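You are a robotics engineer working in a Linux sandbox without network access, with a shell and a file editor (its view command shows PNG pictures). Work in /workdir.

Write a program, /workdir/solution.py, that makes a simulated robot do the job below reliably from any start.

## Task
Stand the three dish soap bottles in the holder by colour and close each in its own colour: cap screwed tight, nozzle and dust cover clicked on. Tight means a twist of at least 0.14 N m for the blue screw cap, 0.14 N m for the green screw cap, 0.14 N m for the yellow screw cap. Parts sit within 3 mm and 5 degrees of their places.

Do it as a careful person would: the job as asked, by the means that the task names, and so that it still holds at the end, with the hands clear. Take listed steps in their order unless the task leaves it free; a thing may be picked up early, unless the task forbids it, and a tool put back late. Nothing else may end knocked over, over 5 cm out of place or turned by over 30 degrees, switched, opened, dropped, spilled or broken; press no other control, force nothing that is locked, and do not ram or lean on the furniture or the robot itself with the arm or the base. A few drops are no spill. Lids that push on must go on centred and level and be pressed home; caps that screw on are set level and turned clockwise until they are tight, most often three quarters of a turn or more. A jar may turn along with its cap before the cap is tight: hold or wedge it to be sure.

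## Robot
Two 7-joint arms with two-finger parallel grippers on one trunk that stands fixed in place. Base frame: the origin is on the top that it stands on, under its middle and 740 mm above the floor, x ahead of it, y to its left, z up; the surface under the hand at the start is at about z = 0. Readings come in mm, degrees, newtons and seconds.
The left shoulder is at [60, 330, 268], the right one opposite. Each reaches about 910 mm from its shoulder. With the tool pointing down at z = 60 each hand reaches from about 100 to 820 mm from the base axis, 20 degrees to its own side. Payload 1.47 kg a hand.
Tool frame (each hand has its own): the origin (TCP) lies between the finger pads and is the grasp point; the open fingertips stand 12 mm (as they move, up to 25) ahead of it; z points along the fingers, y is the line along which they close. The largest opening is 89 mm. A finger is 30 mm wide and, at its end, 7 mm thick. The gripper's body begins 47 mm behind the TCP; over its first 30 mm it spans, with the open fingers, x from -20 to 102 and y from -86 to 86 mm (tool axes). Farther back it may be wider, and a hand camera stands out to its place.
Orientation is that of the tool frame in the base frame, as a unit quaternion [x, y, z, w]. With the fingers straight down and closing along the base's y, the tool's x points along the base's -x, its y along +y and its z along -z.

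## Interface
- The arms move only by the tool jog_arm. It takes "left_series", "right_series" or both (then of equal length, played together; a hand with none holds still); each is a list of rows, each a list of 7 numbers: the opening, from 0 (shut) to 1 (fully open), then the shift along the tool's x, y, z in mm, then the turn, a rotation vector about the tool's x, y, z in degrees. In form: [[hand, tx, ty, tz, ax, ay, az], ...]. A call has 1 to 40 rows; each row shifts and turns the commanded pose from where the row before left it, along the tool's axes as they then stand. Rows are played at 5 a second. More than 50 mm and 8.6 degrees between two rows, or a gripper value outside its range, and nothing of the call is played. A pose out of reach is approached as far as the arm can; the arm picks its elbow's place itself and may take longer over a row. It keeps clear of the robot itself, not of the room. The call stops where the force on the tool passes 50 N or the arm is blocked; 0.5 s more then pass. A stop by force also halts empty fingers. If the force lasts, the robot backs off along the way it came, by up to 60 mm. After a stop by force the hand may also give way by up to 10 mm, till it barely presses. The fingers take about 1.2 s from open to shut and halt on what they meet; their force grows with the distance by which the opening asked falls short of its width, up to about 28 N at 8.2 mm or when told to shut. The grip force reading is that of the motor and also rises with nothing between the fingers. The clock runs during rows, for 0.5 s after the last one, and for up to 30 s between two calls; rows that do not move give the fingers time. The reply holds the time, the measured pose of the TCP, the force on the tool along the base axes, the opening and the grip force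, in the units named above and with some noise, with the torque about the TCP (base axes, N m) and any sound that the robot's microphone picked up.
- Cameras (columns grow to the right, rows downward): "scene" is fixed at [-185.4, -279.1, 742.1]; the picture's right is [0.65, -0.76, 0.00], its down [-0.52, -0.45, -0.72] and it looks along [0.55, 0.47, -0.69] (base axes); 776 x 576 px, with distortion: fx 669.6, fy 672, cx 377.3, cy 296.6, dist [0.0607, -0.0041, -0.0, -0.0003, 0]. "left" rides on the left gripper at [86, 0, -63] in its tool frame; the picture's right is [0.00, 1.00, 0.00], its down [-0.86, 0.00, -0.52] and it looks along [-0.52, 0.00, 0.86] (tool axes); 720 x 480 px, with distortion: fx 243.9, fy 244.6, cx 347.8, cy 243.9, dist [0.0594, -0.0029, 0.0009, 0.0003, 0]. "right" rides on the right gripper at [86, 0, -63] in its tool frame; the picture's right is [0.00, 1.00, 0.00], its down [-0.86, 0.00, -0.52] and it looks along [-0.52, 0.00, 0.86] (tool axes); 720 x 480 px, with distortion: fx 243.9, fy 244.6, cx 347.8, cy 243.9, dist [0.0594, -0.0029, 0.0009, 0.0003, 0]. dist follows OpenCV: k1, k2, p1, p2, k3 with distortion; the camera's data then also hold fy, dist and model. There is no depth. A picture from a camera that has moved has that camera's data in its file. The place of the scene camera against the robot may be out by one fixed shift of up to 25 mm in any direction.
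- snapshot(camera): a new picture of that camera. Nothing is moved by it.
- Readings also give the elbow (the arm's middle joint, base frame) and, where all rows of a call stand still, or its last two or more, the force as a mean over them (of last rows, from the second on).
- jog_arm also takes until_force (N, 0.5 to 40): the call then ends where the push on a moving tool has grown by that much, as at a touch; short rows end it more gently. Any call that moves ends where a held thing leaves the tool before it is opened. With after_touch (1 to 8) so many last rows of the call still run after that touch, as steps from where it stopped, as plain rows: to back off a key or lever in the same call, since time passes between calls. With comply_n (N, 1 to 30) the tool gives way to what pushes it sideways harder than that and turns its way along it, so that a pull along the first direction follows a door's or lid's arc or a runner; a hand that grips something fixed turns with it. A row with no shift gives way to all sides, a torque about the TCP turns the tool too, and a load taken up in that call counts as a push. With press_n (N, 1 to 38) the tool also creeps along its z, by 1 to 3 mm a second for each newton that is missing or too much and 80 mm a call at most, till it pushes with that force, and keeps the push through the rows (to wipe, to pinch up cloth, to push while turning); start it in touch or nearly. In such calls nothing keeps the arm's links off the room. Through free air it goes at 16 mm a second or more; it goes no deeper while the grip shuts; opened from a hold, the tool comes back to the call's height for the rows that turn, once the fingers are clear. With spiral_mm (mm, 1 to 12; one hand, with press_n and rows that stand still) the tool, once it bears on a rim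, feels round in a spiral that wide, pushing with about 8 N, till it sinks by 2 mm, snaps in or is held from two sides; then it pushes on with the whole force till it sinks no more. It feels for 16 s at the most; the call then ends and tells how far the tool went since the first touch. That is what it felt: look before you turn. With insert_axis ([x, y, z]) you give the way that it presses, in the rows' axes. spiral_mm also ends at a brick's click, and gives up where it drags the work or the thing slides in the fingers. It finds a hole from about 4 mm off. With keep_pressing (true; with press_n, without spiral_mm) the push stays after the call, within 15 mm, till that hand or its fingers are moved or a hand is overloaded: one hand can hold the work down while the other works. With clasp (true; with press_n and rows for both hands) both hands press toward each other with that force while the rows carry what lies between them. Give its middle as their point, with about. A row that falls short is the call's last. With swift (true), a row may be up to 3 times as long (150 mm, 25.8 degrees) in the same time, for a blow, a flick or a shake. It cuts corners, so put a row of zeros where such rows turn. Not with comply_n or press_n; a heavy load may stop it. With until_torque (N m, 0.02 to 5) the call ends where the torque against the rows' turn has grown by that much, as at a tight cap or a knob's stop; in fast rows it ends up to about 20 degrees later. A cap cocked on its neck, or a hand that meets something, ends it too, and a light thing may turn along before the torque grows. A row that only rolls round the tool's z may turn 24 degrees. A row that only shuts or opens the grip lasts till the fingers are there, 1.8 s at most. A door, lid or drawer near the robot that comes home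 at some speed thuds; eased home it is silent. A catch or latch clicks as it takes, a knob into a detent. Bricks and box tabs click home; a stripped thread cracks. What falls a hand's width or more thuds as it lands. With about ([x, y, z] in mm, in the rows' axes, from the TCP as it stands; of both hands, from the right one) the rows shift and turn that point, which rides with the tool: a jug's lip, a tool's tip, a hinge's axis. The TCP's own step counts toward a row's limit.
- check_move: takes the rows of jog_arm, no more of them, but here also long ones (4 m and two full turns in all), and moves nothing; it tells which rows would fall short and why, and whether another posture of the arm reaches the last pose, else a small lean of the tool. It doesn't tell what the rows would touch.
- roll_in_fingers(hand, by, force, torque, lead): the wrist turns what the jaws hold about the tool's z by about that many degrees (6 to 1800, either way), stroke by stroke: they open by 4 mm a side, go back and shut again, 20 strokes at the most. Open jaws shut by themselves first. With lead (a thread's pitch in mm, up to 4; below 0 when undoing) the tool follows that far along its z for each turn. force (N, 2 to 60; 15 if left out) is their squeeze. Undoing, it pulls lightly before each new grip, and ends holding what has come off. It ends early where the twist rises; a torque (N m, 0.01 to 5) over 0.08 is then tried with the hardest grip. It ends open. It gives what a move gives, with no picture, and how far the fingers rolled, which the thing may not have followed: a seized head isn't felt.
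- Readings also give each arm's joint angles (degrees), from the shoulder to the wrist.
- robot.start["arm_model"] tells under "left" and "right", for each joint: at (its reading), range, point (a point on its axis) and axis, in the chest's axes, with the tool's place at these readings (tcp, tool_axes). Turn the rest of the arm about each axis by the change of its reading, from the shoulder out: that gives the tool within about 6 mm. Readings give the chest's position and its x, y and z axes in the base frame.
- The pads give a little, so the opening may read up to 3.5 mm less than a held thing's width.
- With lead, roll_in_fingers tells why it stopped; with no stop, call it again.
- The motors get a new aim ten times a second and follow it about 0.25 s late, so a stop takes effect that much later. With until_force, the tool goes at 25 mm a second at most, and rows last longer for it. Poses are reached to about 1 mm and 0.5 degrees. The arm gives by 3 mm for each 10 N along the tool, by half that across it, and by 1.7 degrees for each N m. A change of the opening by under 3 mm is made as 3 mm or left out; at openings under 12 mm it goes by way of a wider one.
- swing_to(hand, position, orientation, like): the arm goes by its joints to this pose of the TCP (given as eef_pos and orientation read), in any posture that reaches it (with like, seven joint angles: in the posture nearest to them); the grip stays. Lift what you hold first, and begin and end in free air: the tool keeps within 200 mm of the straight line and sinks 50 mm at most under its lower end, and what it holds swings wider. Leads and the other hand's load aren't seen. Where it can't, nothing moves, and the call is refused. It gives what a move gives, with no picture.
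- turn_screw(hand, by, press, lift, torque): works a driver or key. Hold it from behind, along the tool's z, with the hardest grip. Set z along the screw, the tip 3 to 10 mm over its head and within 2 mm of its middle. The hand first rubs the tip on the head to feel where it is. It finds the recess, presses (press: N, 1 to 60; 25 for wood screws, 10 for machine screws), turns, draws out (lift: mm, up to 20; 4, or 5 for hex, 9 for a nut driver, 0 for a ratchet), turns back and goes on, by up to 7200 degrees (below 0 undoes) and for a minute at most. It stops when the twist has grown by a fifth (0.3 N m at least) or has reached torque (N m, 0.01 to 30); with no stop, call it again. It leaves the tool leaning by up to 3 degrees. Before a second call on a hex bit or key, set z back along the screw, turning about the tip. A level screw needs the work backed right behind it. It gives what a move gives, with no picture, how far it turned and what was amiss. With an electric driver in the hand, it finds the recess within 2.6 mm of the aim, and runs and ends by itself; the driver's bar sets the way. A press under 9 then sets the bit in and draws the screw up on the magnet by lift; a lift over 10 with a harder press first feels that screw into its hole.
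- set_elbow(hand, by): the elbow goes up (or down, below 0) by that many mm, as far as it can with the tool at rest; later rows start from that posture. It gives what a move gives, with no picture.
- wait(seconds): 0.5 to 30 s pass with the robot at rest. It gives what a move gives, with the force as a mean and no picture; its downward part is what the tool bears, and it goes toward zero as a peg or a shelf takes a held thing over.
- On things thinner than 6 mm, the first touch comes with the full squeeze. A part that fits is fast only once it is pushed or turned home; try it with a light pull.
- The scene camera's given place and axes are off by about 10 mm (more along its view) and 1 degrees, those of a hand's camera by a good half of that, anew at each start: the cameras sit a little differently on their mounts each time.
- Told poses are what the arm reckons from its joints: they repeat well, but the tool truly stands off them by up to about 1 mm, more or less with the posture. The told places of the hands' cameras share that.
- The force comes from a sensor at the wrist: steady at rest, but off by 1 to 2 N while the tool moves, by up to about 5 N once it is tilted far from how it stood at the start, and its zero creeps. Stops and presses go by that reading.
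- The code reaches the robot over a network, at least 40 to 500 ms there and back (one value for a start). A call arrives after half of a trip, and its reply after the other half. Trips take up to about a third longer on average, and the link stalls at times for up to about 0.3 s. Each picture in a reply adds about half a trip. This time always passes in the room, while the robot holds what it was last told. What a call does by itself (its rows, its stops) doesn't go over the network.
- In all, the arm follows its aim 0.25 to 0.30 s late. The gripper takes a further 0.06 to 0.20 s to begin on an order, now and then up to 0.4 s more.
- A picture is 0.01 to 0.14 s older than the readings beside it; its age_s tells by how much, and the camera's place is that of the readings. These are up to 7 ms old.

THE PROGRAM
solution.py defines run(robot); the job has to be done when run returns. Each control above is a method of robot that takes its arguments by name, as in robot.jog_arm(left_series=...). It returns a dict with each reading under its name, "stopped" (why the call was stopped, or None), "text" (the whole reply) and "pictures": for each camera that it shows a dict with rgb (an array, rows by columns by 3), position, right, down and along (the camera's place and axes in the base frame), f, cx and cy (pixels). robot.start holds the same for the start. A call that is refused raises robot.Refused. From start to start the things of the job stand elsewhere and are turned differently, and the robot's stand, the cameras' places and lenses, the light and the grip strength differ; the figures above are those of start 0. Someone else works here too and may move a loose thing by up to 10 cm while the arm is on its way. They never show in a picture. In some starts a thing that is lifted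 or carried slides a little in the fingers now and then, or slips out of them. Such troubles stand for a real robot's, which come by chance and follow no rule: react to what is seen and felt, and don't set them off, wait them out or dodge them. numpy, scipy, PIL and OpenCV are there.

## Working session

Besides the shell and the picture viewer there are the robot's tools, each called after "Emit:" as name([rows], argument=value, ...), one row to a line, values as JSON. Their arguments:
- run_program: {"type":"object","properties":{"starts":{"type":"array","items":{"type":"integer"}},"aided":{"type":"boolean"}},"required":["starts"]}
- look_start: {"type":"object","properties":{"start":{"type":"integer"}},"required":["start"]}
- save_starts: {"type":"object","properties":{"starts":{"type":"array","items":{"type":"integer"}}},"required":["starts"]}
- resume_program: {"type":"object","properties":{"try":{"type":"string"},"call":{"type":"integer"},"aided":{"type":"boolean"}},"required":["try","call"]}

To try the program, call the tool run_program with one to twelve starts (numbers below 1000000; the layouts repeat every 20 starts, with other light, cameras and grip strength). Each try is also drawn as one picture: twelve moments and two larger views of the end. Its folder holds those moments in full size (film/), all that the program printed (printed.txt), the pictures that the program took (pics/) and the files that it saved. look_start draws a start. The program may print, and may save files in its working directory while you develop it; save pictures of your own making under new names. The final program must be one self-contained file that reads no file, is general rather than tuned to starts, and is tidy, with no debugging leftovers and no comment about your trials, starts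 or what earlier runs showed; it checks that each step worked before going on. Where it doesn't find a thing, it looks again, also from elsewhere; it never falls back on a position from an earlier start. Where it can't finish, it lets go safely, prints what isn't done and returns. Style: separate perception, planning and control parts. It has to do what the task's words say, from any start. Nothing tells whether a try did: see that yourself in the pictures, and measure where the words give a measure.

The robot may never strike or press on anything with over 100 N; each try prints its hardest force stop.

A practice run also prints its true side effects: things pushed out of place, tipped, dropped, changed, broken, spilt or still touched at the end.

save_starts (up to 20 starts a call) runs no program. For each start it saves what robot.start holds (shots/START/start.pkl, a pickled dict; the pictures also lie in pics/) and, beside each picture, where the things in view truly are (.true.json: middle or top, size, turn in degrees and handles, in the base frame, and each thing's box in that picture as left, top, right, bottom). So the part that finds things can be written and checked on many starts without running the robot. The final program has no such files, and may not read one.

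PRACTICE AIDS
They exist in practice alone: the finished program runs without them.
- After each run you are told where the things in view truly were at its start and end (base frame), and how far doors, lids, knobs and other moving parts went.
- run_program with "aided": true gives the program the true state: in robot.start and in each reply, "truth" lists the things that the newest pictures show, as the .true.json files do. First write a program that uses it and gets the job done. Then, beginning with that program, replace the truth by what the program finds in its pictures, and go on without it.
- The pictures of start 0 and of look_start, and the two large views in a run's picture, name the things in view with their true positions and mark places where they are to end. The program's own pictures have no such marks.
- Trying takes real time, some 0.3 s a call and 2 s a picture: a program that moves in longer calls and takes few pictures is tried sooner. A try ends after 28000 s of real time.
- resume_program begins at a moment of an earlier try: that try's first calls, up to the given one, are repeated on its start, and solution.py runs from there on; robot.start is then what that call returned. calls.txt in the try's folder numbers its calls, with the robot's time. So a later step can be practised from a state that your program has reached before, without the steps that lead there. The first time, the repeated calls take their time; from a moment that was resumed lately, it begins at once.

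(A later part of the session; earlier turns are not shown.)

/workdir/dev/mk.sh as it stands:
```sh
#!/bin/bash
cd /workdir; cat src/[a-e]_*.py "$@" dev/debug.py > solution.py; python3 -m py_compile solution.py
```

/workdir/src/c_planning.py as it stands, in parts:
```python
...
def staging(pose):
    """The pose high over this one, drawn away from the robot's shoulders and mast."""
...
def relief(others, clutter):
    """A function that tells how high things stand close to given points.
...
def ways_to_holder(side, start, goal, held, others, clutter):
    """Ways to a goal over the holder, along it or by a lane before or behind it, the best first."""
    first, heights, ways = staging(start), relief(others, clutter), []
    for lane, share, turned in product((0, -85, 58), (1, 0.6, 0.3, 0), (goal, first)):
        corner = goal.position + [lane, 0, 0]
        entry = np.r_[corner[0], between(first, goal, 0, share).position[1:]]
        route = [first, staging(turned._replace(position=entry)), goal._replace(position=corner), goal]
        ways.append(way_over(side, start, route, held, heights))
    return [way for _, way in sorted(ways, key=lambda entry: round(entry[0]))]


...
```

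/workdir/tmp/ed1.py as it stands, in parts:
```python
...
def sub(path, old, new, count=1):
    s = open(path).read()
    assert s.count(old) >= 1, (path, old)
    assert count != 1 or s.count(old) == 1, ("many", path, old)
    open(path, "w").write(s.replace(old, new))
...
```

```bash
cd /workdir && cat src/e_job.py
```

```text
ATTEMPTS = 8
SEAT_TOLERANCE = 2

# Where the hands look from, as x, y towards the hand's own side, and yaw.
LOOKOUTS = [(380, 230, 180), (230, 110, 180), (300, 90, 0)]
MORE_LOOKOUTS = [(420, 60, 180), (330, 330, 270), (400, 330, 90), (260, 0, 90)]
# Where they look at the holder from, as the offset from its middle and yaw.
HOLDER_LOOKOUTS = [((-90, 0, 190), 0), ((0, -60, 165), 90), ((0, 0, 115), 90), ((0, 0, 165), 180),
                   ((0, 60, 165), 270)]

# The height of the rim that a part has to pass at its place, and how far under it the part's foot
# is once it has found the way in. Then how to feel for it: force, step and spacing of the taps.
Entry = namedtuple("Entry", "rim depth force step spacing")
ENTRIES = {
    "bottle": Entry(40, 15, 7, 4, 3.0),
    "cap": Entry(146, 6.5, 3, 2, 2.0),
    "nozzle": Entry(166, 2.5, 3, 2, 1.8),
    "cover": Entry(169, 18.1, 3, 2, 1.8),
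}
PUSH_FITS = ("nozzle", "cover")


class Job:
    def __init__(self, robot):
        self.arms = {side: Arm(robot, side) for side in SIDES}
        self.parked = set()
        self.holders, self.pockets = {}, {}
        self.loose, self.fitted = {}, {}
        self.unsettled, self.searches, self.failed_grasps = set(), Counter(), []
        self.clutter = np.zeros((0, 2))

    def others(self, thing=None):
        known = [*self.holders.values()][:1] + [*self.loose.values(), *self.fitted.values()]
        return [other for other in known if other is not thing]

    def has_room(self, thing):
        return is_supported(thing, self.holders["left"]) and is_apart(thing, self.others())

    # ----- Getting about -----

    def travel(self, arm, pose):
        """Takes an empty hand over everything to a pose in the clear."""
        if arm.aim.position[2] < CLEAR_HEIGHT - 5:
            arm.follow_first(ways_out(arm.aim))
        for stop in swings(arm.side, arm.aim, pose):
            arm.swing(stop)

    def park(self, arm):
        """Takes an arm aside. The left one also turns its bulging shoulder away from the work."""
        if arm.side not in self.parked:
            self.travel(arm, Pose(np.array([380.0, 620 * arm.sign, 380]), 180, 0))
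            if arm.side == "left":
                arm.swing(arm.aim, shoulder_reversed=True)
            self.parked.add(arm.side)

    def use(self, side):
        """Gives that arm the table to itself."""
        for other in self.arms.values():
            if other.side != side:
                self.park(other)
        arm = self.arms[side]
        if side == "left" and side in self.parked:
            arm.swing(arm.aim)
        self.parked.discard(side)
        return arm

    def approach(self, ways, others, height):
        """Brings the hand that is best placed for one of the ways over it, down to that height."""
        def cost(grasp):
            failures = sum(resembles(grasp, failed) for failed in self.failed_grasps)
            return grasp.cost + 2 * (grasp.side in self.parked) + 25 * failures

        grasps = sorted(rank_grasps(ways, others, self.clutter), key=cost)
        for grasp in unlike(grasp for grasp in grasps if grasp.clearance > 0)[:12]:
            log("grasp", grasp)  # dev
            arm, pose = self.use(grasp.side), grasp.pose
            over = at_height(pose, max(height, pose.position[2]))
            try:
                self.travel(arm, staging(pose))
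            except Setback:
                continue
            if arm.can_reach([over, pose, *way_up(pose, CLEAR_HEIGHT)]):
                arm.grip = grasp.opening / FULL_OPENING
                arm.follow(over)
                return arm, grasp
        raise Setback("no hand can get at it")

    # ----- Getting to know the table -----

    def look_out(self, side, lookout):
        x, y, yaw = lookout
        arm = self.use(side)
        self.travel(arm, Pose(np.array([x, y * arm.sign, CLEAR_HEIGHT], float), yaw * arm.sign, 0))
        if arm.grip < 1:
            arm.set_opening(FULL_OPENING)
        return arm.look()

    def look_at(self, thing, *choices):
        """Close views of a thing, one for each choice of yaws that a hand can get to."""
        views = []
        for yaws in choices:
            with suppress(Setback):
                arm, _ = self.approach(ways_to_view(thing, yaws, self.others()),
                                       self.others() + [thing], 0)
                views.append(arm.look())
        return views

    def survey(self):
        views = [view for side in SIDES for view in self.measure_holder(side)]
        self.pockets = read_labels(views, self.holders["left"])
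        matches = [find_thing(views, name) for name in product(PARTS, COLOURS)]
        for weight, thing in sorted(matches, key=lambda match: -match[0]):
            log("recognise", round(weight, 1), thing and (thing.kind, thing.colour, thing.position, round(thing.yaw)))  # dev
            if weight > 1.1 and is_apart(thing, self.loose.values()):
                self.loose[thing.name] = thing
        self.clutter = find_clutter(views, self.others())

    def measure_holder(self, side):
        """Finds the holder with one hand and calibrates that hand's camera on it."""
        arm = self.arms[side]
        views = [self.look_out(side, lookout) for lookout in LOOKOUTS[:-1]]
        for lookout in LOOKOUTS[-1:] + MORE_LOOKOUTS:
            views.append(self.look_out(side, lookout))
            holder = find_holder(views[-1])
            if holder is None:
                continue
            for (x, y, z), yaw in HOLDER_LOOKOUTS:
                pose = Pose(holder.place((x, y * arm.sign, z)), holder.yaw + yaw * arm.sign, 0)
                arm.follow(at_height(arm.aim, max(arm.aim.position[2], 165)),
                           at_height(pose, max(z, 165)), pose)
                views.append(arm.look())
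            quality = calibrate(arm.camera, views, holder)
            log("calib", side, quality, holder.position, holder.yaw, arm.camera.error.round(2).tolist())  # dev
            if quality > 0.7:
                self.holders[side] = holder
                return views
        raise Setback("the holder wasn't found")

    def inspect(self, guess):
        """Takes a close look where a small part seems to be, and enters it however it rests."""
        def allowed(thing):
            return not is_apart(thing, [guess], 60) and self.has_room(thing)

        views = self.look_at(guess, range(0, 360, 30))
        if views:
            views += self.look_at(guess, bearing(views[0].axes[:, 2]) + np.array([75, 105, 255, 285]))
        weight, thing = find_thing(views, guess.name, allowed, fallen=True)
        log("inspect", round(weight, 2), thing and (thing.middle, thing.axes[:, 2]))  # dev
        if weight < 0.7:
            return
        if abs(thing.axes[2, 2]) < 0.9:
            heading = bearing(thing.axes[:, 2])
            views += self.look_at(thing, *[heading + end + np.array([0, -25, 25]) for end in (0, 180)])
        self.loose[thing.name] = right_way_round(views, refine(views, thing))

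    def search(self, name):
        """Looks for a part with both hands, from more places each time that it is lost."""
        def allowed(thing):
            return is_apart(thing, ruled_out) and self.has_room(thing)

        views, ruled_out = [], []
        sides = sorted(SIDES, key=lambda side: side in self.parked)
        self.searches[name] += 1
        for stage, (lookouts, side) in enumerate(product((LOOKOUTS, MORE_LOOKOUTS), sides), 1):
            views += [self.look_out(side, lookout) for lookout in lookouts]
            while stage >= min(self.searches[name], 4) and len(ruled_out) < 2 * stage:
                weight, guess = find_thing(views, name, allowed, fallen=True)
                log("search", round(weight, 2), guess and (guess.middle, guess.axes[:, 2]))  # dev
                if weight < 1:
                    break
                if guess.kind != "bottle":
                    self.inspect(guess)
                elif guess.is_upright:
                    self.loose[name] = guess
                else:
                    self.loose[name] = prop_up(views, right_way_round(views, prop_up(views, guess)))
                if name in self.loose:
                    return views
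                ruled_out.append(guess)
        raise DeadEnd("it is nowhere in sight")

    def locate(self, name):
        """Where a part is. If it has to be searched for, so are others that it may have pushed."""
        if name in self.unsettled:
            self.unsettled.remove(name)
            guess = self.loose.pop(name)
            if guess.kind != "bottle":
                self.inspect(guess)
        if name not in self.loose:
            views = self.search(name)
            gone = [thing.name for thing in self.loose.values()
                    if thing.name != name and is_gone(views, thing)]
            log("gone", gone)  # dev
            self.loose = {key: thing for key, thing in self.loose.items() if key not in gone}
            for other in gone:
                with suppress(Setback):
                    self.search(other)
        log_truth(self.loose[name])  # dev
        return self.loose[name]

    def confirm(self, view, thing):
        """Corrects the thing's place by a close view, and tells how far that moved it."""
        seen = refine([view], thing.carried(), (12, 6, 3, 2), 4.0)
        shift = seen.middle - thing.middle
        distance, turned = np.linalg.norm(shift), abs(wrap(seen.yaw - thing.yaw))
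        log("confirm", thing.kind, thing.colour, "sight %.2f share %.2f" % agreement(view, seen), thing.middle, shift, "turned %.1f" % turned)  # dev
        if agreement(view, seen)[1] < 0.55 or distance > 7 or turned > 15:
            del self.loose[thing.name]
            raise Setback("it isn't where it was")
        if thing.kind != "bottle" or distance > 3:
            thing.position = thing.position + shift
        return distance

    # ----- Picking up and putting down -----

    def pick(self, thing):
        arm, grasp = self.approach(ways_to_take(thing), self.others(thing),
                                   thing.body()[:, 2].max() + 50)
        self.failed_grasps.append(grasp)
        offset, straight = grasp.pose.position - thing.position, is_straight(in_hand(thing, grasp.pose))
        self.confirm(arm.look(), thing)
        arm.move(np.r_[(thing.position + offset)[:2], arm.aim.position[2] - 12])
        if arm.lower(grasp.pose.position[2], 5):
            self.unsettled.add(thing.name)
            raise Setback("the fingers met something")
        if straight and self.confirm(arm.look(), thing) > 3:
            raise Setback("it has shifted")
        del self.loose[thing.name]
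        arm.grasp(thing)
        self.failed_grasps.clear()
        return arm

    def put_down(self, arm, keep_clear=()):
        """Sets the held thing on a free spot, upright if the hand can lean that far."""
        held, others = arm.held, self.others() + list(keep_clear)
        ways = ways_to_put_down(arm.side, arm.aim, held, others, self.clutter)
        way = next(filter(arm.can_reach, ways), None)
        if way is None:
            raise Setback("there is no place to put it down")
        log("put", way[-1], "strain %.0f" % way_strain(arm.side, way))  # dev
        arm.follow(*way[:-1])
        arm.lower(way[-1].position[2] - 10, 4, 2)
        arm.release(18)
        self.loose[held.name] = let_down(held, arm.aim._replace(position=arm.position))

    def pick_upright(self, name):
        """Picks a part up from straight above, if need be after standing it up in the open."""
        for _ in range(7):
            thing = self.locate(name)
            loose = [other for other in self.loose.values() if other is not thing]
            neighbour = blocker(thing, loose, self.others(thing), self.clutter)
            first = self.locate(neighbour.name) if neighbour else thing
            arm = self.pick(first)
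            if first is thing and is_straight(arm.held):
                return arm
            self.put_down(arm)
            if not first.is_upright:
                self.unsettled.add(first.name)
        raise Setback("it won't stand up")

    def clear_the_way(self):
        """Moves small parts that would be hard to get at once the bottles stand in the holder."""
        bottles = [self.place_of("left", name) for name in product(PARTS, COLOURS)]
        things = [self.locate(name) for name in product(PARTS, COLOURS)]
        for thing in (thing for thing in things if thing.kind != "bottle"):
            now, later = (rank_grasps(ways_to_take(thing), [self.holders["left"]] + extra,
                                      self.clutter)[0].cost for extra in ([], bottles))
            log("way", thing.kind, thing.colour, round(now), round(later))  # dev
            if later > now + 25:
                self.put_down(self.pick(thing), bottles)

    # ----- Assembling -----

    def place_of(self, side, name):
        (kind, colour), holder = name, self.holders[side]
        return Thing(kind, colour, holder.place((0, self.pockets[colour], PARTS[kind].seat)),
                     turn("z", holder.yaw + 90))

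    def over_place(self, arm, place, height):
        """The pose that holds the part with its foot at that height over its place."""
        yaw = self.holders[arm.side].yaw + 90 * arm.sign
        if place.kind == "bottle" and abs(arm.held.axes[0, 0]) < 0.7:
            yaw += 90 * arm.sign
        return Pose(np.r_[place.position[:2], height] - tool_axes(yaw) @ arm.held.position, yaw, 0)

    def bring(self, arm):
        """Carries the held part over its place and returns that; a push fit's follows the cap."""
        place = self.place_of(arm.side, arm.held.name)
        goal = self.over_place(arm, place, ENTRIES[place.kind].rim + 22)
        arm.follow_first(ways_to_holder(arm.side, arm.aim, goal, arm.held, self.others(),
                                        self.clutter))
        if place.kind in PUSH_FITS:
            view = arm.look()
            cap = refine([view], self.place_of(arm.side, ("cap", place.colour)), (8, 4, 2, 2), 3.0)
            log("cap at", (cap.position - place.position)[:2], agreement(view, cap))  # dev
            if agreement(view, cap)[1] > 0.5:
                place.position[:2] = cap.position[:2]
        return place

    def feel_in(self, arm, place):
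        """Taps round the place with the held part until the part finds its way in."""
        entry = ENTRIES[place.kind]
        start = self.over_place(arm, place, entry.rim + 8).position

        def tap(offset):
            arm.move(start + offset)
            arm.lower(start[2] - 14 - entry.rim + place.position[2], entry.force, entry.step)
            return start[2] - 8 - arm.position[2]

        # A first tap beside the opening tells how far a push fit has slid down in the fingers.
        sag = 0.0
        if place.kind in PUSH_FITS:
            sag = -tap(6 * arm.axes[:, 1] * [1, 1, 0])
            log("sag %.1f" % sag)  # dev
            arm.rise(start[2])
            if abs(sag) > 5:
                raise Setback("it has slid in the fingers")
        for offset in search_pattern(entry.spacing, 2):
            depth = tap(np.r_[offset, 0]) + sag
            log("tap", place.kind, offset, "depth %.1f" % depth, "off", (arm.position - start)[:2])  # dev
            if depth > entry.depth:
                return
            arm.rise(start[2])
        raise Setback("it didn't find its way in")

    def fasten(self, arm, place):
        """Screws or pushes the part home and lets go of it."""
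        if place.kind == "cap":
            if not any("twist at the wrist rose" in arm.roll(720, torque=0.2) for _ in range(4)):
                raise Setback("it doesn't get tight")
            return
        if place.kind in PUSH_FITS:
            arm.lower(arm.held.position[2] + place.position[2] - 10, 14, 1.5)
            log("pushed %.1f" % (arm.position[2] - arm.held.position[2]))  # dev
        arm.release(16)

    def press_top(self, arm, place, force):
        """Presses on the part with the shut fingertips and tells how far it stands too high."""
        top = place.position[2] + PARTS[place.kind].height + tip_reach(0)
        arm.rise(max(top, arm.aim.position[2] + 10) + 14)
        arm.set_opening(0)
        arm.move(np.r_[place.position[:2], arm.aim.position[2] - 4])
        arm.lower(top - 14, force, 1.5)
        log("top", place.kind, place.colour, "%.1f" % (arm.position[2] - top))  # dev
        return arm.position[2] - top

    def take_off(self, arm, place, excess):
        """Takes hold again of a bottle or cap that sits badly, so that it can be fitted anew."""
        part, thing = PARTS[place.kind], place.carried((0, 0, excess))
        pose = pinching(thing.place((0, 0, part.grip)), place.yaw + 180 * (arm.sign < 0), 0, part.width)
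        arm.rise(arm.aim.position[2] + 10)
        arm.set_opening(part.width + part.play)
        arm.follow(at_height(pose, arm.aim.position[2]))
        arm.lower(pose.position[2], 5)
        if place.kind == "cap":
            arm.roll(-900)
            thing.position[2] = arm.position[2] + thing.position[2] - pose.position[2]
        arm.grasp(thing)

    def install(self, name):
        arm = self.pick_upright(name)
        place, fastened = self.bring(arm), True
        try:
            self.feel_in(arm, place)
            self.fasten(arm, place)
        except Setback:
            if arm.held:
                raise
            fastened = place.kind != "cap"
        excess = self.press_top(arm, place, 24 if place.kind in PUSH_FITS else 6)
        if excess > SEAT_TOLERANCE and place.kind in PUSH_FITS:
            excess = self.press_top(arm, place, 34)
        if excess < -SEAT_TOLERANCE:
            raise Setback("it isn't at its place")
        if excess > SEAT_TOLERANCE or not fastened:
            if place.kind in PUSH_FITS:
                raise DeadEnd("it doesn't go home")
            self.take_off(arm, place, excess)
            raise Setback("it doesn't sit right")
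        self.fitted[name] = place

    # ----- The whole job -----

    def empty_hands(self):
        for arm in self.arms.values():
            if arm.held:
                name = arm.held.name
                self.put_down(arm)
                self.unsettled.add(name)

    def withdraw(self):
        for arm in self.arms.values():
            self.park(arm)

    def attempt(self, label, step, *arguments):
        """Repeats a step until it has worked, and tells whether it has."""
        for _ in range(ATTEMPTS):
            try:
                self.empty_hands()
                log("=====", label); save_job(self)  # dev
                step(*arguments)
                return True
            except Setback as setback:
                print(f"{label}: {setback}")
                log("SETBACK", label, setback)  # dev
                if isinstance(setback, DeadEnd):
                    break
        for arm in self.arms.values():
            arm.let_go()
        return False

    def bottle_distance(self, colour):
        """How far a bottle is from the holder; the nearer ones stand in the others' way."""
        bottle = self.loose.get(("bottle", colour))
        return abs(bottle.position[1] - self.holders["left"].position[1]) if bottle else np.inf

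    def work(self):
        labels = {(kind, colour): f"{colour} {PARTS[kind].name}"
                  for kind, colour in product(PARTS, COLOURS)}
        if self.attempt("looking round", self.survey):
            self.attempt("making room", self.clear_the_way)
            given_up = set()
            for kind, colour in product(PARTS, sorted(COLOURS, key=self.bottle_distance)):
                if colour not in given_up and not self.attempt(labels[kind, colour], self.install,
                                                               (kind, colour)):
                    given_up.add(colour)
        self.attempt("withdrawing", self.withdraw)
        missing = [label for name, label in labels.items() if name not in self.fitted]
        print("Not done: " + ", ".join(missing) if missing else "All three bottles are closed.")


def run(robot):
    Job(robot).work()
```

```bash
cd /workdir && cat dev/debug.py dev/bdrop_job.py dev/drop_job.py dev/resume_job.py dev/rec.sh dev/lg.sh; cat tmp/ed1.py | head -20
```

```text
# ------------------------------- development harness -------------------------------
import pickle, time, traceback, builtins
_run = run
_LOG = open("log.txt", "w")
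def log(*a):
    if a[0] in ("search", "inspect"): SPY.searching = True
    builtins.print(*a, file=_LOG); _LOG.flush()
np.set_printoptions(precision=1, suppress=True, linewidth=220)
class _Spy:
    def __init__(s, robot):
        s._r = robot; s.start = robot.start; s.Refused = robot.Refused; s.n = 0; s.last = robot.start; s.truth = {}; s.where = {}; s.where_all = {}; s.searching = False
        if not {"left", "right"} <= set(robot.start.get("pictures") or {}):
            s.start = dict(robot.start); s.start["pictures"] = {c: robot.snapshot(camera=c)["pictures"][c] for c in SIDES}
            s.start.setdefault("arm_model", {c: {"point": [[60.0, 330.0 * SIDES[c], 0]]} for c in SIDES})
        pickle.dump(dict(s.start), open("start.pkl", "wb"))
    def __getattr__(s, name):
        def f(**k):
            r = getattr(s._r, name)(**k); s.n += 1
            if r.get("truth"): s.truth = {t["name"]: t for t in r["truth"]}
            if name == "snapshot":
                s.where_all.update({t["name"]: t for t in r.get("truth") or []})
                c = k["camera"]; pic = dict(r["pictures"][c]); pic.pop("rgb")
                pickle.dump({"pic": pic, "state": {a: b for a, b in s.last.items() if a not in ("pictures", "truth")}, "truth": r.get("truth")}, open(f"snap_{s.n:03d}_{c}.pkl", "wb"))
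                log(s.n, "snap", c, [(t["name"], t["centre"], t["tilt"]) for t in r.get("truth") or [] if t["name"] in s.where and t["name"] != "leaflet" and (np.abs(np.subtract(t["centre"], s.where[t["name"]])).max() > 1.5)] or "")
                s.where.update({t["name"]: t["centre"] for t in r.get("truth") or []}); return r
            h = k.get("hand") or ("left" if "left_series" in k else "right")
            extra = [l.split("; the commanded pose")[0][:300] for l in r["text"].split("\n") if not l.startswith(("left_", "right_", "chest", "t:", "left joints", "right joints"))]
            if name == "check_move":
                log(s.n, "check", h[0], extra); return r
            s.last = r
            R = Rotation.from_quat(r[h + "_orientation"]).as_matrix()
            log(s.n, name[:4], h[0], r["t"], {a: b for a, b in k.items() if "series" not in a and a not in ("hand", "like", "orientation")} or "", r[h + "_eef_pos"], "yaw%.1f" % np.degrees(np.arctan2(-R[0, 1], R[1, 1])), "F", r[h + "_force"], "Tz", r[h + "_torque"][2], "w", r[h + "_gripper_width"], r[h + "_finger_force"], "q", [round(a) for a in r[h + "_joint angles"]], extra or "")
            return r
        return f
SPY = None
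_SEEN = set()
def log_truth(t):
    if id(t) in _SEEN or not SPY.searching: return
    _SEEN.add(id(t)); SPY.searching = False
    r = SPY.where_all.get(t.colour + " " + {"bottle": "dish soap bottle"}.get(t.kind, PARTS[t.kind].name))
    log("located", t.name, t.middle, "tilt %.0f dir %.0f" % (arccos(t.axes[2, 2]), bearing(t.axes[:, 2])), "true", r and (r["centre"], r["tilt"], r["yaw"]))
def _flat(t): return (t.kind, t.colour, t.position, t.axes)
def save_job(j):
    d = {k: {n: _flat(t) for n, t in getattr(j, k).items()} for k in ("holders", "loose", "fitted")}
    d.update(pockets=j.pockets, clutter=j.clutter, parked=j.parked, errors={s: a.camera.error for s, a in j.arms.items()}, aims={s: tuple(a.aim) for s, a in j.arms.items()})
    pickle.dump(d, open(f"job_{SPY.n:03d}.pkl", "wb"))
def load_job(robot, path):
    j = Job(robot); d = pickle.load(open(path, "rb"))
    for k in ("holders", "loose", "fitted"): setattr(j, k, {n: Thing(*t) for n, t in d[k].items()})
    j.pockets, j.clutter, j.parked = d["pockets"], d["clutter"], d["parked"]
    for s, a in j.arms.items(): a.camera.correct(d["errors"][s]); a.aim = Pose(*d["aims"][s])
    return j
def run(robot):
    global SPY
    SPY = _Spy(robot); t0 = time.time()
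    try: _run(SPY)
    except Exception:
        log(traceback.format_exc()); raise
    finally: log("real time", round(time.time() - t0), "cpu", round(time.process_time()))


# fault injection: let each bottle fall out of the fingers a few times, anywhere on the carry
_rng = None; _dropped = Counter(); DROPS = 2
_bring = Job.bring
def _bring2(self, arm):
    global _rng
    if _rng is None: _rng = np.random.default_rng(int(abs(arm.camera.error[:3] @ [1e3, 1e4, 1e5])))
    name = arm.held.name
    def follow(*poses):
        del arm.follow
        log("way", [(p.position.round().tolist(), round(p.yaw)) for p in poses])
        if _dropped[name] >= DROPS: return arm.follow(*poses)
        _dropped[name] += 1
        rows = arm.rows_along(poses, arm.pace); k = int(_rng.integers(2, len(rows) - 1))
        n = len(rows); rows = rows[:k + 2]
        for r in rows[k:]: r[0] = (arm.opening + 7) / FULL_OPENING
        arm.jog(rows); log("DROPPED", name, "row", k, "of", n, arm.position)
        arm.adopt_readings(); arm.held = None; arm.grip = rows[-1][0]
        raise Setback("dropped")
    arm.follow = follow
    return _bring(self, arm)
Job.bring = _bring2
def run(robot):
    job = Job(robot); job.survey()
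    for c in sorted(COLOURS, key=job.bottle_distance): job.attempt(c + " bottle", job.install, ("bottle", c))
    job.withdraw()


# fault injection: let parts fall out of the fingers during the carry
_rng = None; _dropped = set(); DROP_SHARE = 0.5
_follow, _bring = Arm.follow, Job.bring
def _bring2(self, arm):
    global _rng
    if _rng is None: _rng = np.random.default_rng(int(abs(arm.camera.error[:3] @ [1e3, 1e4, 1e5])))
    name = arm.held.name
    if name not in _dropped:
        _dropped.add(name)
        if _rng.random() < DROP_SHARE:
            def follow(*poses):
                del arm.follow
                rows = arm.rows_along(poses, arm.pace); k = int(_rng.integers(2, min(11, len(rows) - 2)))
                rows = rows[:k + 2]
                for r in rows[k:]: r[0] = (arm.opening + 7) / FULL_OPENING
                arm.jog(rows); arm.set_opening(0); log("DROPPED", name, "row", k, arm.position)
                arm.arrive(poses[-1], True)
            arm.follow = follow
    return _bring(self, arm)
Job.bring = _bring2


# resume from the job state saved at this call of an earlier run, and do the step begun there
import glob, re
def run(robot):
    t = robot.start["t"]; found = []
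    for path in glob.glob("/workdir/runs/*/job_*.pkl"):
        d, n = path.rsplit("/", 1)[0], int(path[-7:-4])
        try: lines = open(d + "/log.txt").read().split("\n")
        except OSError: continue
        k = max([i for i, l in enumerate(lines) if re.match(r"%d (jog_|swin|roll) " % n, l)] or [-1])
        if k >= 0 and abs(float(lines[k].split()[3]) - t) < 0.06:
            found.append((path, next(l for l in lines[k:] if l.startswith("====="))[6:]))
    path, label = sorted(found)[-1]; log("resumed", found)
    job = load_job(robot, path); colour, name = label.split(" ", 1)
    kind = next(k for k in PARTS if PARTS[k].name == name)
    job.attempt(label, job.install, (kind, colour))
    job.withdraw()
#!/bin/bash
# recovery log
for r in "$@"; do echo "--- $r"; dev/lg.sh $r 400 | grep -E "^(=====|DROPPED|put|SETBACK|real|search|inspect|marks|located|confirm|grasp|held)|stopped|heard" | sed -e 's/[()]//g; s/, opening=[0-9.]*//; s/pose=Pose//; s/clearance=/gap /; s/cost=/c /; s/yaw=/y/; s/lean=/l/; s/F \[.*\] \[\x27/ \[\x27/' | awk '/^=====/{if(bad)printf "%s",buf; buf="";bad=0} {buf=buf $0 "\n"} /SETBACK|search|inspect/{bad=1} END{if(bad)printf "%s",buf}' | cut -c1-${W:-150}; done
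#!/bin/bash
# short log: everything but plain calls
grep -vE '^[0-9]+ (jog_|check|snap (left|right) $)' $1/log.txt | sed -e 's/np.float64//g; s/array//g; s/Grasp(side=//; s/position=//; s/  */ /g' -e 's/\([0-9]\.[0-9][0-9]\)[0-9]*/\1/g' | cut -c1-${2:-170}
import re
def sub(path, old, new, count=1):
    s = open(path).read()
    assert s.count(old) >= 1, (path, old)
    assert count != 1 or s.count(old) == 1, ("many", path, old)
    open(path, "w").write(s.replace(old, new))
A,B,C,D,E = ["src/%s.py" % n for n in ("a_head","b_perception","c_planning","d_arm","e_job")]
if __name__ == "__main__":
    sub(A, "WRIST_BLOCKS = [((-38, 38), (-52, 52), (-150, -77)), ((-46, 46), (-46, 46), (-330, -150)),",
           "WRIST_BLOCKS = [((-49, 49), (-52, 52), (-150, -77)), ((-46, 46), (-46, 46), (-330, -150)),")
    sub(A, "POCKET_PITCH = 84.5\n", "POCKET_PITCH, HOLDER_HEIGHT = 84.5, 40\n")
    sub(A, '''def is_apart(thing, others''', '''def is_supported(thing, holder):
    """Whether the thing is on the holder if it is over that, and on the table if it isn't."""
    over = (np.abs(thing.relative_to(holder.position, holder.axes).middle[:2]) < (30, 125)).all()
    return over == (thing.body()[:, 2].min() > 4)


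def is_apart(thing, others''')
    sub(B, '''def ways_to_rest(kind, fallen):
    """The axes with which a thing can stand, and if it may have fallen, lie on the table."""
```

View /workdir/start0/pics/000_scene.png

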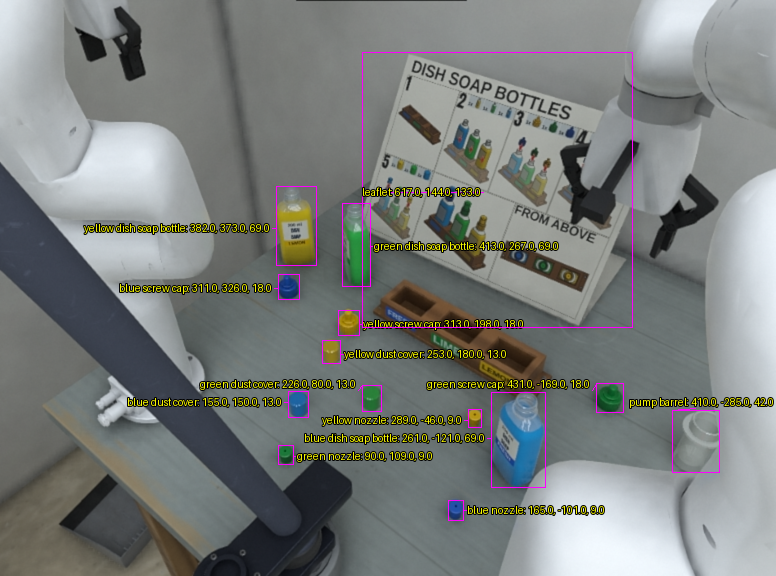

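```bash
cd /workdir && cat > tmp/ed6.py <<'EOF'
from ed1 import *
sub(C, '''    """Ways to a goal over the holder, along it or by a lane before or behind it, the best first."""
    first, heights, ways = staging(start), relief(others, clutter), []
    for lane, share, turned in product((0, -85, 58), (1, 0.6, 0.3, 0), (goal, first)):
''', '''    """Ways to a goal over the holder, along it or by a lane beside it, the best first.

    Only a bottle goes behind the holder, where a small part would be out of reach if it fell.
    """
    first, heights, ways = staging(start), relief(others, clutter), []
    lanes = (0, -85, 58) if held.kind == "bottle" else (0, -85)
    for lane, share, turned in product(lanes, (1, 0.6, 0.3, 0), (goal, first)):
''')
EOF
PYTHONPATH=tmp python3 tmp/ed6.py && dev/mk.sh dev/bdrop_job.py
```

```text
(no output)
```

Emit:
run_program(starts=[1,2,3,8], aided=true)

```text
start 1: the program ran to its end; ended at 1157 s after 490 calls; force stops 0; side effects: none; picture: runs/030_start1/film.png
truly, at the start (base frame, mm): blue dish soap bottle middle [330.0, -245.0, 69.0], turned -89.0 degrees; green dish soap bottle middle [382.0, 242.0, 69.0], turned -156.0 degrees; yellow dish soap bottle middle [417.0, 341.0, 69.0], turned -161.0 degrees; blue screw cap middle [207.0, 314.0, 18.0], turned 151.0 degrees; blue nozzle middle [249.0, -75.0, 9.0], turned -99.0 degrees; blue dust cover middle [241.0, 122.0, 13.0], turned -144.0 degrees; green screw cap middle [400.0, -181.0, 18.0], turned 3.0 degrees; green nozzle middle [126.0, 31.0, 9.0], turned -171.0 degrees; green dust cover middle [264.0, -12.0, 13.0], turned -174.0 degrees; yellow screw cap middle [309.0, 212.0, 18.0], turned -69.0 degrees; yellow nozzle middle [235.0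, -133.0, 9.0], turned -176.0 degrees; yellow dust cover middle [234.0, 246.0, 13.0], turned 158.0 degrees; leaflet middle [553.0, -37.0, 133.0], turned -89.0 degrees; pump barrel middle [360.0, -335.0, 42.0], turned -90.0 degrees; ball cage middle [270.0, -335.0, 9.0], turned -90.0 degrees; gasket middle [337.0, -425.0, 19.0], turned -90.0 degrees
truly, at the end (base frame, mm): blue dish soap bottle middle [340.0, 86.0, 77.0], turned -90.0 degrees; green dish soap bottle middle [340.0, -1.0, 77.0], turned -90.0 degrees; yellow dish soap bottle middle [340.0, -85.0, 77.0], turned 90.0 degrees; blue screw cap middle [207.0, 314.0, 18.0], turned 151.0 degrees; blue nozzle middle [243.0, -100.0, 9.0], turned -106.0 degrees; blue dust cover middle [241.0, 122.0, 13.0], turned -144.0 degrees; green screw cap middle [400.0, -181.0, 18.0], turned 3.0 degrees; green nozzle middle [126.0, 31.0, 9.0], turned -171.0 degrees; green dust cover middle [251.0, -62.0, 13.0], turned 179.0 degrees; yellow screw cap middle [309.0, 212.0, 18.0], turned -69.0 degrees; yellow nozzle middle [235.0, -133.0, 9.0], turned -176.0 degrees; yellow dust cover middle [234.0, 246.0, 13.0], turned 158.0 degrees; leaflet middle [569.0, -590.0, 133.0], turned -90.0 degrees; piston middle [360.0, -660.0, 38.0], turned -90.0 degrees; gasket middle [337.0, -425.0, 19.0], turned -90.0 degrees; valve ball middle [275.0, -425.0, 19.0], turned -90.0 degrees
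green bottle: dropped
green bottle: dropped
blue bottle: dropped
blue bottle: dropped
yellow bottle: dropped
yellow bottle: dropped
yellow bottle: it isn't where it was

start 2: the program ran to its end; ended at 1911 s after 975 calls; force stops 0; side effects: none; picture: runs/030_start2/film.png
truly, at the start (base frame, mm): blue dish soap bottle middle [349.0, -120.0, 69.0], turned 119.0 degrees; green dish soap bottle middle [344.0, 210.0, 69.0], turned -45.0 degrees; yellow dish soap bottle middle [292.0, 295.0, 69.0], turned -130.0 degrees; blue nozzle middle [72.0, -123.0, 9.0], turned -18.0 degrees; blue dust cover middle [181.0, 141.0, 13.0], turned -128.0 degrees; green screw cap middle [173.0, -46.0, 18.0], turned -105.0 degrees; green nozzle middle [100.0, 123.0, 9.0], turned -1.0 degrees; green dust cover middle [121.0, 49.0, 13.0], turned -8.0 degrees; yellow screw cap middle [184.0, 201.0, 18.0], turned -33.0 degrees; yellow nozzle middle [163.0, 30.0, 9.0], turned 3.0 degrees; yellow dust cover middle [34.0, 180.0, 13.0], turned -173.0 degrees; leaflet middle [506.0, 67.0, 133.0], turned -87.0 degrees; pump barrel middle [310.0, -285.0, 42.0], turned -90.0 degrees
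truly, at the end (base frame, mm): blue dish soap bottle middle [291.0, 135.0, 77.0], turned 90.0 degrees; green dish soap bottle middle [364.0, 31.0, 18.0], turned 5.0 degrees; yellow dish soap bottle middle [290.0, -35.0, 77.0], turned -90.0 degrees; blue screw cap middle [49.0, 200.0, 15.0], turned 38.0 degrees; blue nozzle middle [72.0, -123.0, 9.0], turned -18.0 degrees; blue dust cover middle [181.0, 141.0, 13.0], turned -128.0 degrees; green screw cap middle [173.0, -46.0, 18.0], turned -105.0 degrees; green nozzle middle [100.0, 123.0, 9.0], turned -1.0 degrees; green dust cover middle [121.0, 49.0, 13.0], turned -8.0 degrees; yellow screw cap middle [184.0, 201.0, 18.0], turned -33.0 degrees; yellow nozzle middle [163.0, 30.0, 9.0], turned 3.0 degrees; yellow dust cover middle [31.0, 177.0, 13.0], turned -174.0 degrees; leaflet middle [519.0, -540.0, 133.0], turned -90.0 degrees; piston middle [310.0, -610.0, 38.0], turned -90.0 degrees; gasket middle [287.0, -375.0, 19.0], turned -90.0 degrees
green bottle: dropped
green bottle: it has shifted
green bottle: it won't stand up
green bottle: it has shifted
green bottle: it has shifted
green bottle: it won't stand up
green bottle: it won't stand up
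green bottle: it has shifted
blue bottle: dropped
blue bottle: dropped
yellow bottle: dropped
yellow bottle: dropped

start 3: the program ran to its end; ended at 1766 s after 902 calls; force stops 0; side effects: none; picture: runs/030_start3/film.png
truly, at the start (base frame, mm): blue dish soap bottle middle [391.0, -188.0, 69.0], turned 40.0 degrees; green dish soap bottle middle [429.0, 157.0, 69.0], turned 101.0 degrees; yellow dish soap bottle middle [389.0, 251.0, 69.0], turned 170.0 degrees; blue screw cap middle [364.0, 326.0, 18.0], turned -153.0 degrees; blue nozzle middle [235.0, -265.0, 9.0], turned -166.0 degrees; blue dust cover middle [156.0, -17.0, 13.0], turned -150.0 degrees; green screw cap middle [263.0, -133.0, 18.0], turned -92.0 degrees; green nozzle middle [262.0, 230.0, 9.0], turned -56.0 degrees; green dust cover middle [257.0, 78.0, 13.0], turned -49.0 degrees; yellow screw cap middle [283.0, 168.0, 18.0], turned -113.0 degrees; yellow nozzle middle [265.0, -10.0, 9.0], turned -90.0 degrees; yellow dust cover middle [328.0, 227.0, 13.0], turned -170.0 degrees; leaflet middle [573.0, 40.0, 133.0], turned -91.0 degrees; pump barrel middle [360.0, -335.0, 42.0], turned -90.0 degrees; ball cage middle [270.0, -335.0, 9.0], turned -90.0 degrees; gasket middle [337.0, -425.0, 19.0], turned -90.0 degrees
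truly, at the end (base frame, mm): blue dish soap bottle middle [405.0, 149.0, 28.0], turned -41.0 degrees; green dish soap bottle middle [339.0, 0.0, 77.0], turned 90.0 degrees; yellow dish soap bottle middle [483.0, -194.0, 18.0], turned 42.0 degrees; blue screw cap middle [364.0, 326.0, 18.0], turned -153.0 degrees; blue nozzle middle [235.0, -265.0, 9.0], turned -166.0 degrees; blue dust cover middle [156.0, -17.0, 13.0], turned -150.0 degrees; green screw cap middle [263.0, -133.0, 18.0], turned -92.0 degrees; green nozzle middle [262.0, 230.0, 9.0], turned -56.0 degrees; green dust cover middle [257.0, 78.0, 13.0], turned -49.0 degrees; yellow screw cap middle [283.0, 168.0, 18.0], turned -113.0 degrees; yellow nozzle middle [265.0, -10.0, 9.0], turned -90.0 degrees; yellow dust cover middle [328.0, 227.0, 13.0], turned -170.0 degrees; leaflet middle [569.0, -590.0, 133.0], turned -90.0 degrees; piston middle [360.0, -660.0, 38.0], turned -90.0 degrees; gasket middle [337.0, -425.0, 19.0], turned -90.0 degrees; valve ball middle [275.0, -425.0, 19.0], turned -90.0 degrees
green bottle: dropped
green bottle: dropped
blue bottle: dropped
blue bottle: it isn't where it was
blue bottle: it has shifted
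blue bottle: it has shifted
blue bottle: it won't stand up
blue bottle: it won't stand up
blue bottle: it has shifted
blue bottle: it won't stand up
yellow bottle: dropped
yellow bottle: the fingers met something
yellow bottle: dropped
yellow bottle: it isn't where it was
yellow bottle: the fingers met something
yellow bottle: it isn't where it was
yellow bottle: it isn't where it was
yellow bottle: it isn't where it was

start 8: the program ran to its end; ended at 2402 s after 953 calls; force stops 0; side effects: none; picture: runs/030_start8/film.png
truly, at the start (base frame, mm): blue dish soap bottle middle [323.0, -189.0, 69.0], turned -141.0 degrees; green dish soap bottle middle [350.0, 245.0, 69.0], turned -109.0 degrees; yellow dish soap bottle middle [379.0, 337.0, 69.0], turned 33.0 degrees; blue screw cap middle [273.0, 336.0, 18.0], turned -169.0 degrees; blue nozzle middle [228.0, -40.0, 9.0], turned 69.0 degrees; blue dust cover middle [117.0, 49.0, 13.0], turned -1.0 degrees; green screw cap middle [247.0, -178.0, 18.0], turned -121.0 degrees; green nozzle middle [175.0, 58.0, 9.0], turned -12.0 degrees; green dust cover middle [226.0, 25.0, 13.0], turned -118.0 degrees; yellow screw cap middle [283.0, 209.0, 18.0], turned -92.0 degrees; yellow nozzle middle [179.0, -4.0, 9.0], turned 57.0 degrees; yellow dust cover middle [237.0, 259.0, 13.0], turned -144.0 degrees; pump barrel middle [360.0, -335.0, 42.0], turned -90.0 degrees; leaflet middle [569.0, 60.0, 133.0], turned -90.0 degrees; ball cage middle [270.0, -335.0, 9.0], turned -90.0 degrees; gasket middle [337.0, -425.0, 19.0], turned -90.0 degrees
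truly, at the end (base frame, mm): blue dish soap bottle middle [341.0, 86.0, 77.0], turned -90.0 degrees; green dish soap bottle middle [340.0, 0.0, 77.0], turned -90.0 degrees; yellow dish soap bottle middle [340.0, -84.0, 77.0], turned 90.0 degrees; blue screw cap middle [273.0, 336.0, 18.0], turned -169.0 degrees; blue nozzle middle [228.0, -40.0, 9.0], turned 69.0 degrees; blue dust cover middle [117.0, 49.0, 13.0], turned -1.0 degrees; green screw cap middle [247.0, -178.0, 18.0], turned -121.0 degrees; green nozzle middle [149.0, 68.0, 9.0], turned -8.0 degrees; green dust cover middle [169.0, 60.0, 13.0], turned -150.0 degrees; yellow screw cap middle [260.0, 261.0, 18.0], turned -70.0 degrees; yellow nozzle middle [179.0, -4.0, 9.0], turned 57.0 degrees; yellow dust cover middle [231.0, 261.0, 13.0], turned -143.0 degrees; leaflet middle [569.0, -590.0, 133.0], turned -90.0 degrees; piston middle [360.0, -660.0, 38.0], turned -90.0 degrees; gasket middle [337.0, -425.0, 19.0], turned -90.0 degrees; valve ball middle [275.0, -425.0, 19.0], turned -90.0 degrees
blue bottle: dropped
blue bottle: dropped
blue bottle: it isn't where it was
green bottle: dropped
green bottle: it has shifted
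green bottle: it has shifted
green bottle: it isn't where it was
green bottle: dropped
yellow bottle: dropped
yellow bottle: the fingers met something
yellow bottle: dropped
```

```bash
cd /workdir; W=170 dev/rec.sh runs/030_start2 | head -120
```

```text
--- runs/030_start2
===== green bottle
grasp 'left', [345.1, 208.9, 108. ], y314.01, l0, gap 16.95, c 27.78
confirm bottle green sight 1.00 share 1.00 [345.1 208.9 69. ] [-1.5 1.9 0. ] turned 0.6
confirm bottle green sight 1.00 share 1.00 [345.1 208.9 69. ] [-2.1 1.6 0. ] turned 1.0
held [ 0.3 0. 107.7] 36.08 36.0
DROPPED 'bottle', 'green' row 26 of 35 [348. 67.2 169.4]
SETBACK green bottle dropped
===== green bottle
search 1.54 [362.6, 56.9, 18. ], [-0.1, 1. , 0. ]
marks [0. 2. 0.]
marks [100. 100. 100.]
located 'bottle', 'green' [364.2 33. 21.1] tilt 91 dir -85 true [364.0, 31.0, 18.0], 90, 5.0
grasp 'left', [ 349.1, -120.3, 108. ], y117.67, l0, gap 66.71, c 14.00
confirm bottle blue sight 1.00 share 1.00 [ 349.1 -120.3 69. ] [-0.1 -1. 0. ] turned 1.8
confirm bottle blue sight 1.00 share 1.00 [ 349.1 -120.3 69. ] [ 0.2 -1.2 0. ] turned 0.4
held [ 0.1 0. 107.3] 36.30 36.0
putting 0 cost 4
put Pose[ 340.2, -139.9, 107.4], y120, l0.0 strain 0
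grasp 'left', [ 340.1, -139.9, 108. ], y120.18, l0, gap 72.02, c 6.21
confirm bottle blue sight 1.00 share 1.00 [ 340.1 -139.9 69.1] [ 0.8 -1. 0. ] turned 1.2
confirm bottle blue sight 1.00 share 1.00 [ 340.1 -139.9 69.1] [ 0.7 -1.5 0. ] turned 1.8
held [ 0.3 0. 107.6] 36.61 36.0
putting 0 cost 4
put Pose[ 340.2, -139.6, 107.8], y120, l0.0 strain 0
grasp 'left', [ 339.8, -140.1, 108. ], y120.19, l0, gap 72.05, c 6.40
confirm bottle blue sight 1.00 share 1.00 [ 339.9 -140.1 69.1] [ 1. -1. 0.] turned 2.1
confirm bottle blue sight 1.00 share 1.00 [ 339.9 -140.1 69.1] [ 1.5 -1.2 0. ] turned 1.2
held [ 0.3 0. 108. ] 36.91 36.0
putting 0 cost 5
put Pose[ 340.4, -139.6, 108.2], y120, l0.0 strain 0
grasp 'left', [ 340. , -140.5, 108.1], y120.19, l0, gap 72.42, c 6.97
confirm bottle blue sight 1.00 share 1.00 [ 340.2 -140.4 69.2] [ 1.8 -0.6 0. ] turned 1.0
confirm bottle blue sight 1.00 share 1.00 [ 340.2 -140.4 69.2] [ 2. -0.9 0. ] turned 1.3
held [ 0.3 0. 107.4] 37.02 36.0
putting 0 cost 5
put Pose[ 340.5, -139.6, 107.7], y120, l0.0 strain 0
grasp 'left', [ 339.6, -140.1, 108.1], y120.19, l0, gap 72.11, c 6.85
confirm bottle blue sight 1.00 share 1.00 [ 339.9 -140.1 69.2] [ 2.7 -0.6 0. ] turned 1.2
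confirm bottle blue sight 1.00 share 1.00 [ 339.9 -140.1 69.2] [ 3. -0.7 0. ] turned 0.8
SETBACK green bottle it has shifted
===== green bottle
grasp 'right', [ 342.7, -140.8, 108.1], y300.19, l0, gap 74.16, c 7.32
confirm bottle blue sight 1.00 share 1.00 [ 342.9 -140.8 69.2] [-0.7 1. 0. ] turned 2.1
confirm bottle blue sight 1.00 share 1.00 [ 342.9 -140.8 69.2] [-0.6 1.4 0. ] turned 2.0
held [ -0.6 0. 108.1] 37.02 36.0
putting 0 cost 4
put Pose[ 340.4, -139.4, 108.3], y300, l0.0 strain 1
grasp 'right', [ 339.9, -140. , 108.1], y300.04, l0, gap 72.30, c 5.79
confirm bottle blue sight 1.00 share 1.00 [ 340.2 -140. 69.2] [-0. 1.6 0. ] turned 1.7
confirm bottle blue sight 1.00 share 1.00 [ 340.2 -140. 69.2] [-0.4 1.8 0. ] turned 2.6
held [ -0.5 0. 107.6] 37.33 36.0
putting 0 cost 4
put Pose[ 340.6, -139.4, 107.9], y300, l0.0 strain 1
grasp 'right', [ 340. , -139.9, 108.1], y299.88, l0, gap 72.41, c 6.23
confirm bottle blue sight 1.00 share 1.00 [ 340.3 -139.8 69.3] [0.8 1.9 0. ] turned 2.1
confirm bottle blue sight 1.00 share 1.00 [ 340.3 -139.8 69.3] [0.9 2.4 0. ] turned 1.2
held [ -0.6 0. 108. ] 37.33 36.0
putting 0 cost 4
put Pose[ 340.6, -139.3, 108.3], y300, l0.0 strain 1
grasp 'right', [ 339.9, -139.3, 108.1], y300.14, l0, gap 72.01, c 6.15
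confirm bottle blue sight 1.00 share 1.00 [ 340.2 -139.3 69.3] [0.6 1.6 0. ] turned 3.4
confirm bottle blue sight 1.00 share 1.00 [ 340.2 -139.3 69.3] [0.8 1.9 0. ] turned 2.5
held [ -0.5 0. 107.8] 37.33 36.0
putting 0 cost 4
put Pose[ 340.6, -139.4, 108.1], y300, l0.0 strain 1
grasp 'right', [ 340. , -139.4, 108.1], y299.88, l0, gap 72.24, c 6.23
confirm bottle blue sight 1.00 share 1.00 [ 340.4 -139.4 69.3] [1.8 2.1 0. ] turned 0.0
confirm bottle blue sight 1.00 share 1.00 [ 340.4 -139.4 69.3] [1.3 2.5 0. ] turned 1.0
held [ -0.8 0. 107.6] 37.33 36.0
putting 0 cost 4
put Pose[ 340.4, -139.1, 107.9], y300, l0.0 strain 1
grasp 'right', [ 340.3, -139.4, 108.1], y300.14, l0, gap 72.28, c 6.33
confirm bottle blue sight 1.00 share 1.00 [ 340.7 -139.4 69.3] [1.2 2. 0. ] turned 2.2
confirm bottle blue sight 1.00 share 1.00 [ 340.7 -139.4 69.3] [1.1 2.3 0. ] turned 2.2
held [ -0.9 0. 108.1] 37.33 36.0
putting 0 cost 4
put Pose[ 340.4, -139.1, 108.4], y300, l0.0 strain 1
grasp 'right', [ 339.8, -139.5, 108.1], y299.99, l0, gap 72.10, c 6.12
confirm bottle blue sight 1.00 share 1.00 [ 340.2 -139.4 69.3] [1.2 2. 0. ] turned 1.9
confirm bottle blue sight 1.00 share 1.00 [ 340.2 -139.4 69.3] [1. 2.4 0. ] turned 1.9
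held [ -0.7 0. 107.9] 37.13 36.0
putting 0 cost 4
put Pose[ 340.5, -139.4, 108.2], y300, l0.0 strain 1
SETBACK green bottle it won't stand up
===== green bottle
grasp 'right', [ 340. , -139.5, 108.1], y299.83, l0, gap 72.25, c 6.00
confirm bottle blue sight 1.00 share 1.00 [ 340.3 -139.5 69.3] [1.5 2.3 0. ] turned 1.5
confirm bottle blue sight 1.00 share 1.00 [ 340.3 -139.5 69.3] [1.8 2.7 0. ] turned 0.8
SETBACK green bottle it has shifted
===== green bottle
grasp 'right', [ 341.8, -136.8, 108.1], y119.83, l0, gap 71.96, c 7.20
confirm bottle blue sight 1.00 share 1.00 [ 342.1 -136.8 69.3] [ 1.5 -2.4 0. ] turned 1.7
confirm bottle blue sight 1.00 share 1.00 [ 342.1 -136.8 69.3] [ 2.2 -2.2 0. ] turned 0.3
SETBACK green bottle it has shifted
===== green bottle
grasp 'left', [ 344. , -139. , 105.5], y389.83, l0, gap 53.98, c 23.90
confirm bottle blue sight 1.00 share 1.00 [ 344.3 -139. 69.3] [-3. 0.8 0. ] turned 0.5
confirm bottle blue sight 1.00 share 1.00 [ 341.3 -138.2 69.3] [-0.7 0. 0. ] turned 0.3
held [ -0.8 0. 105.8] 57.00 56.0
putting 0 cost 4
put Pose[ 340.7, -140.2, 106.1], y30, l1.0 strain 1
grasp 'left', [ 339.7, -139.4, 108.2], y120.18, l0, gap 71.86, c 6.76
confirm bottle blue sight 1.00 share 1.00 [ 339.7 -139.7 69.3] [ 1.1 -1.5 0. ] turned 0.9
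confirm bottle blue sight 1.00 share 1.00 [ 339.7 -139.7 69.3] [ 1.4 -1.8 0. ] turned 0.1
held [ 1.1 0. 107.2] 36.75 36.0
putting 0 cost 5
put Pose[ 339.7, -140.4, 107.5], y120, l-1.0 strain 0
grasp 'left', [ 340.3, -140.1, 108.2], y120.08, l0, gap 72.48, c 6.95
confirm bottle blue sight 1.00 share 1.00 [ 340. -140. 69.3] [ 1.5 -1.2 0. ] turned 1.1
confirm bottle blue sight 1.00 share 1.00 [ 340. -140. 69.3] [ 0.6 -1.9 0. ] turned 2.8
held [ -1.6 0. 107.6] 36.67 36.0
putting 0 cost 3
put Pose[ 339.7, -140.3, 107.9], y120, l1.0 strain 0
grasp 'left', [ 340. , -139.7, 108.1], y119.98, l0, gap 72.18, c 6.69
confirm bottle blue sight 1.00 share 1.00 [ 340. -140. 69.2] [ 1.6 -2.2 0. ] turned 0.4
confirm bottle blue sight 1.00 share 1.00 [ 340. -140. 69.2] [ 1.4 -2.3 0. ] turned 1.2
held [ 0.4 0. 107.4] 36.78 36.0
putting 0 cost 4
put Pose[ 339.5, -140.1, 107.7], y120, l0.0 strain 0
```

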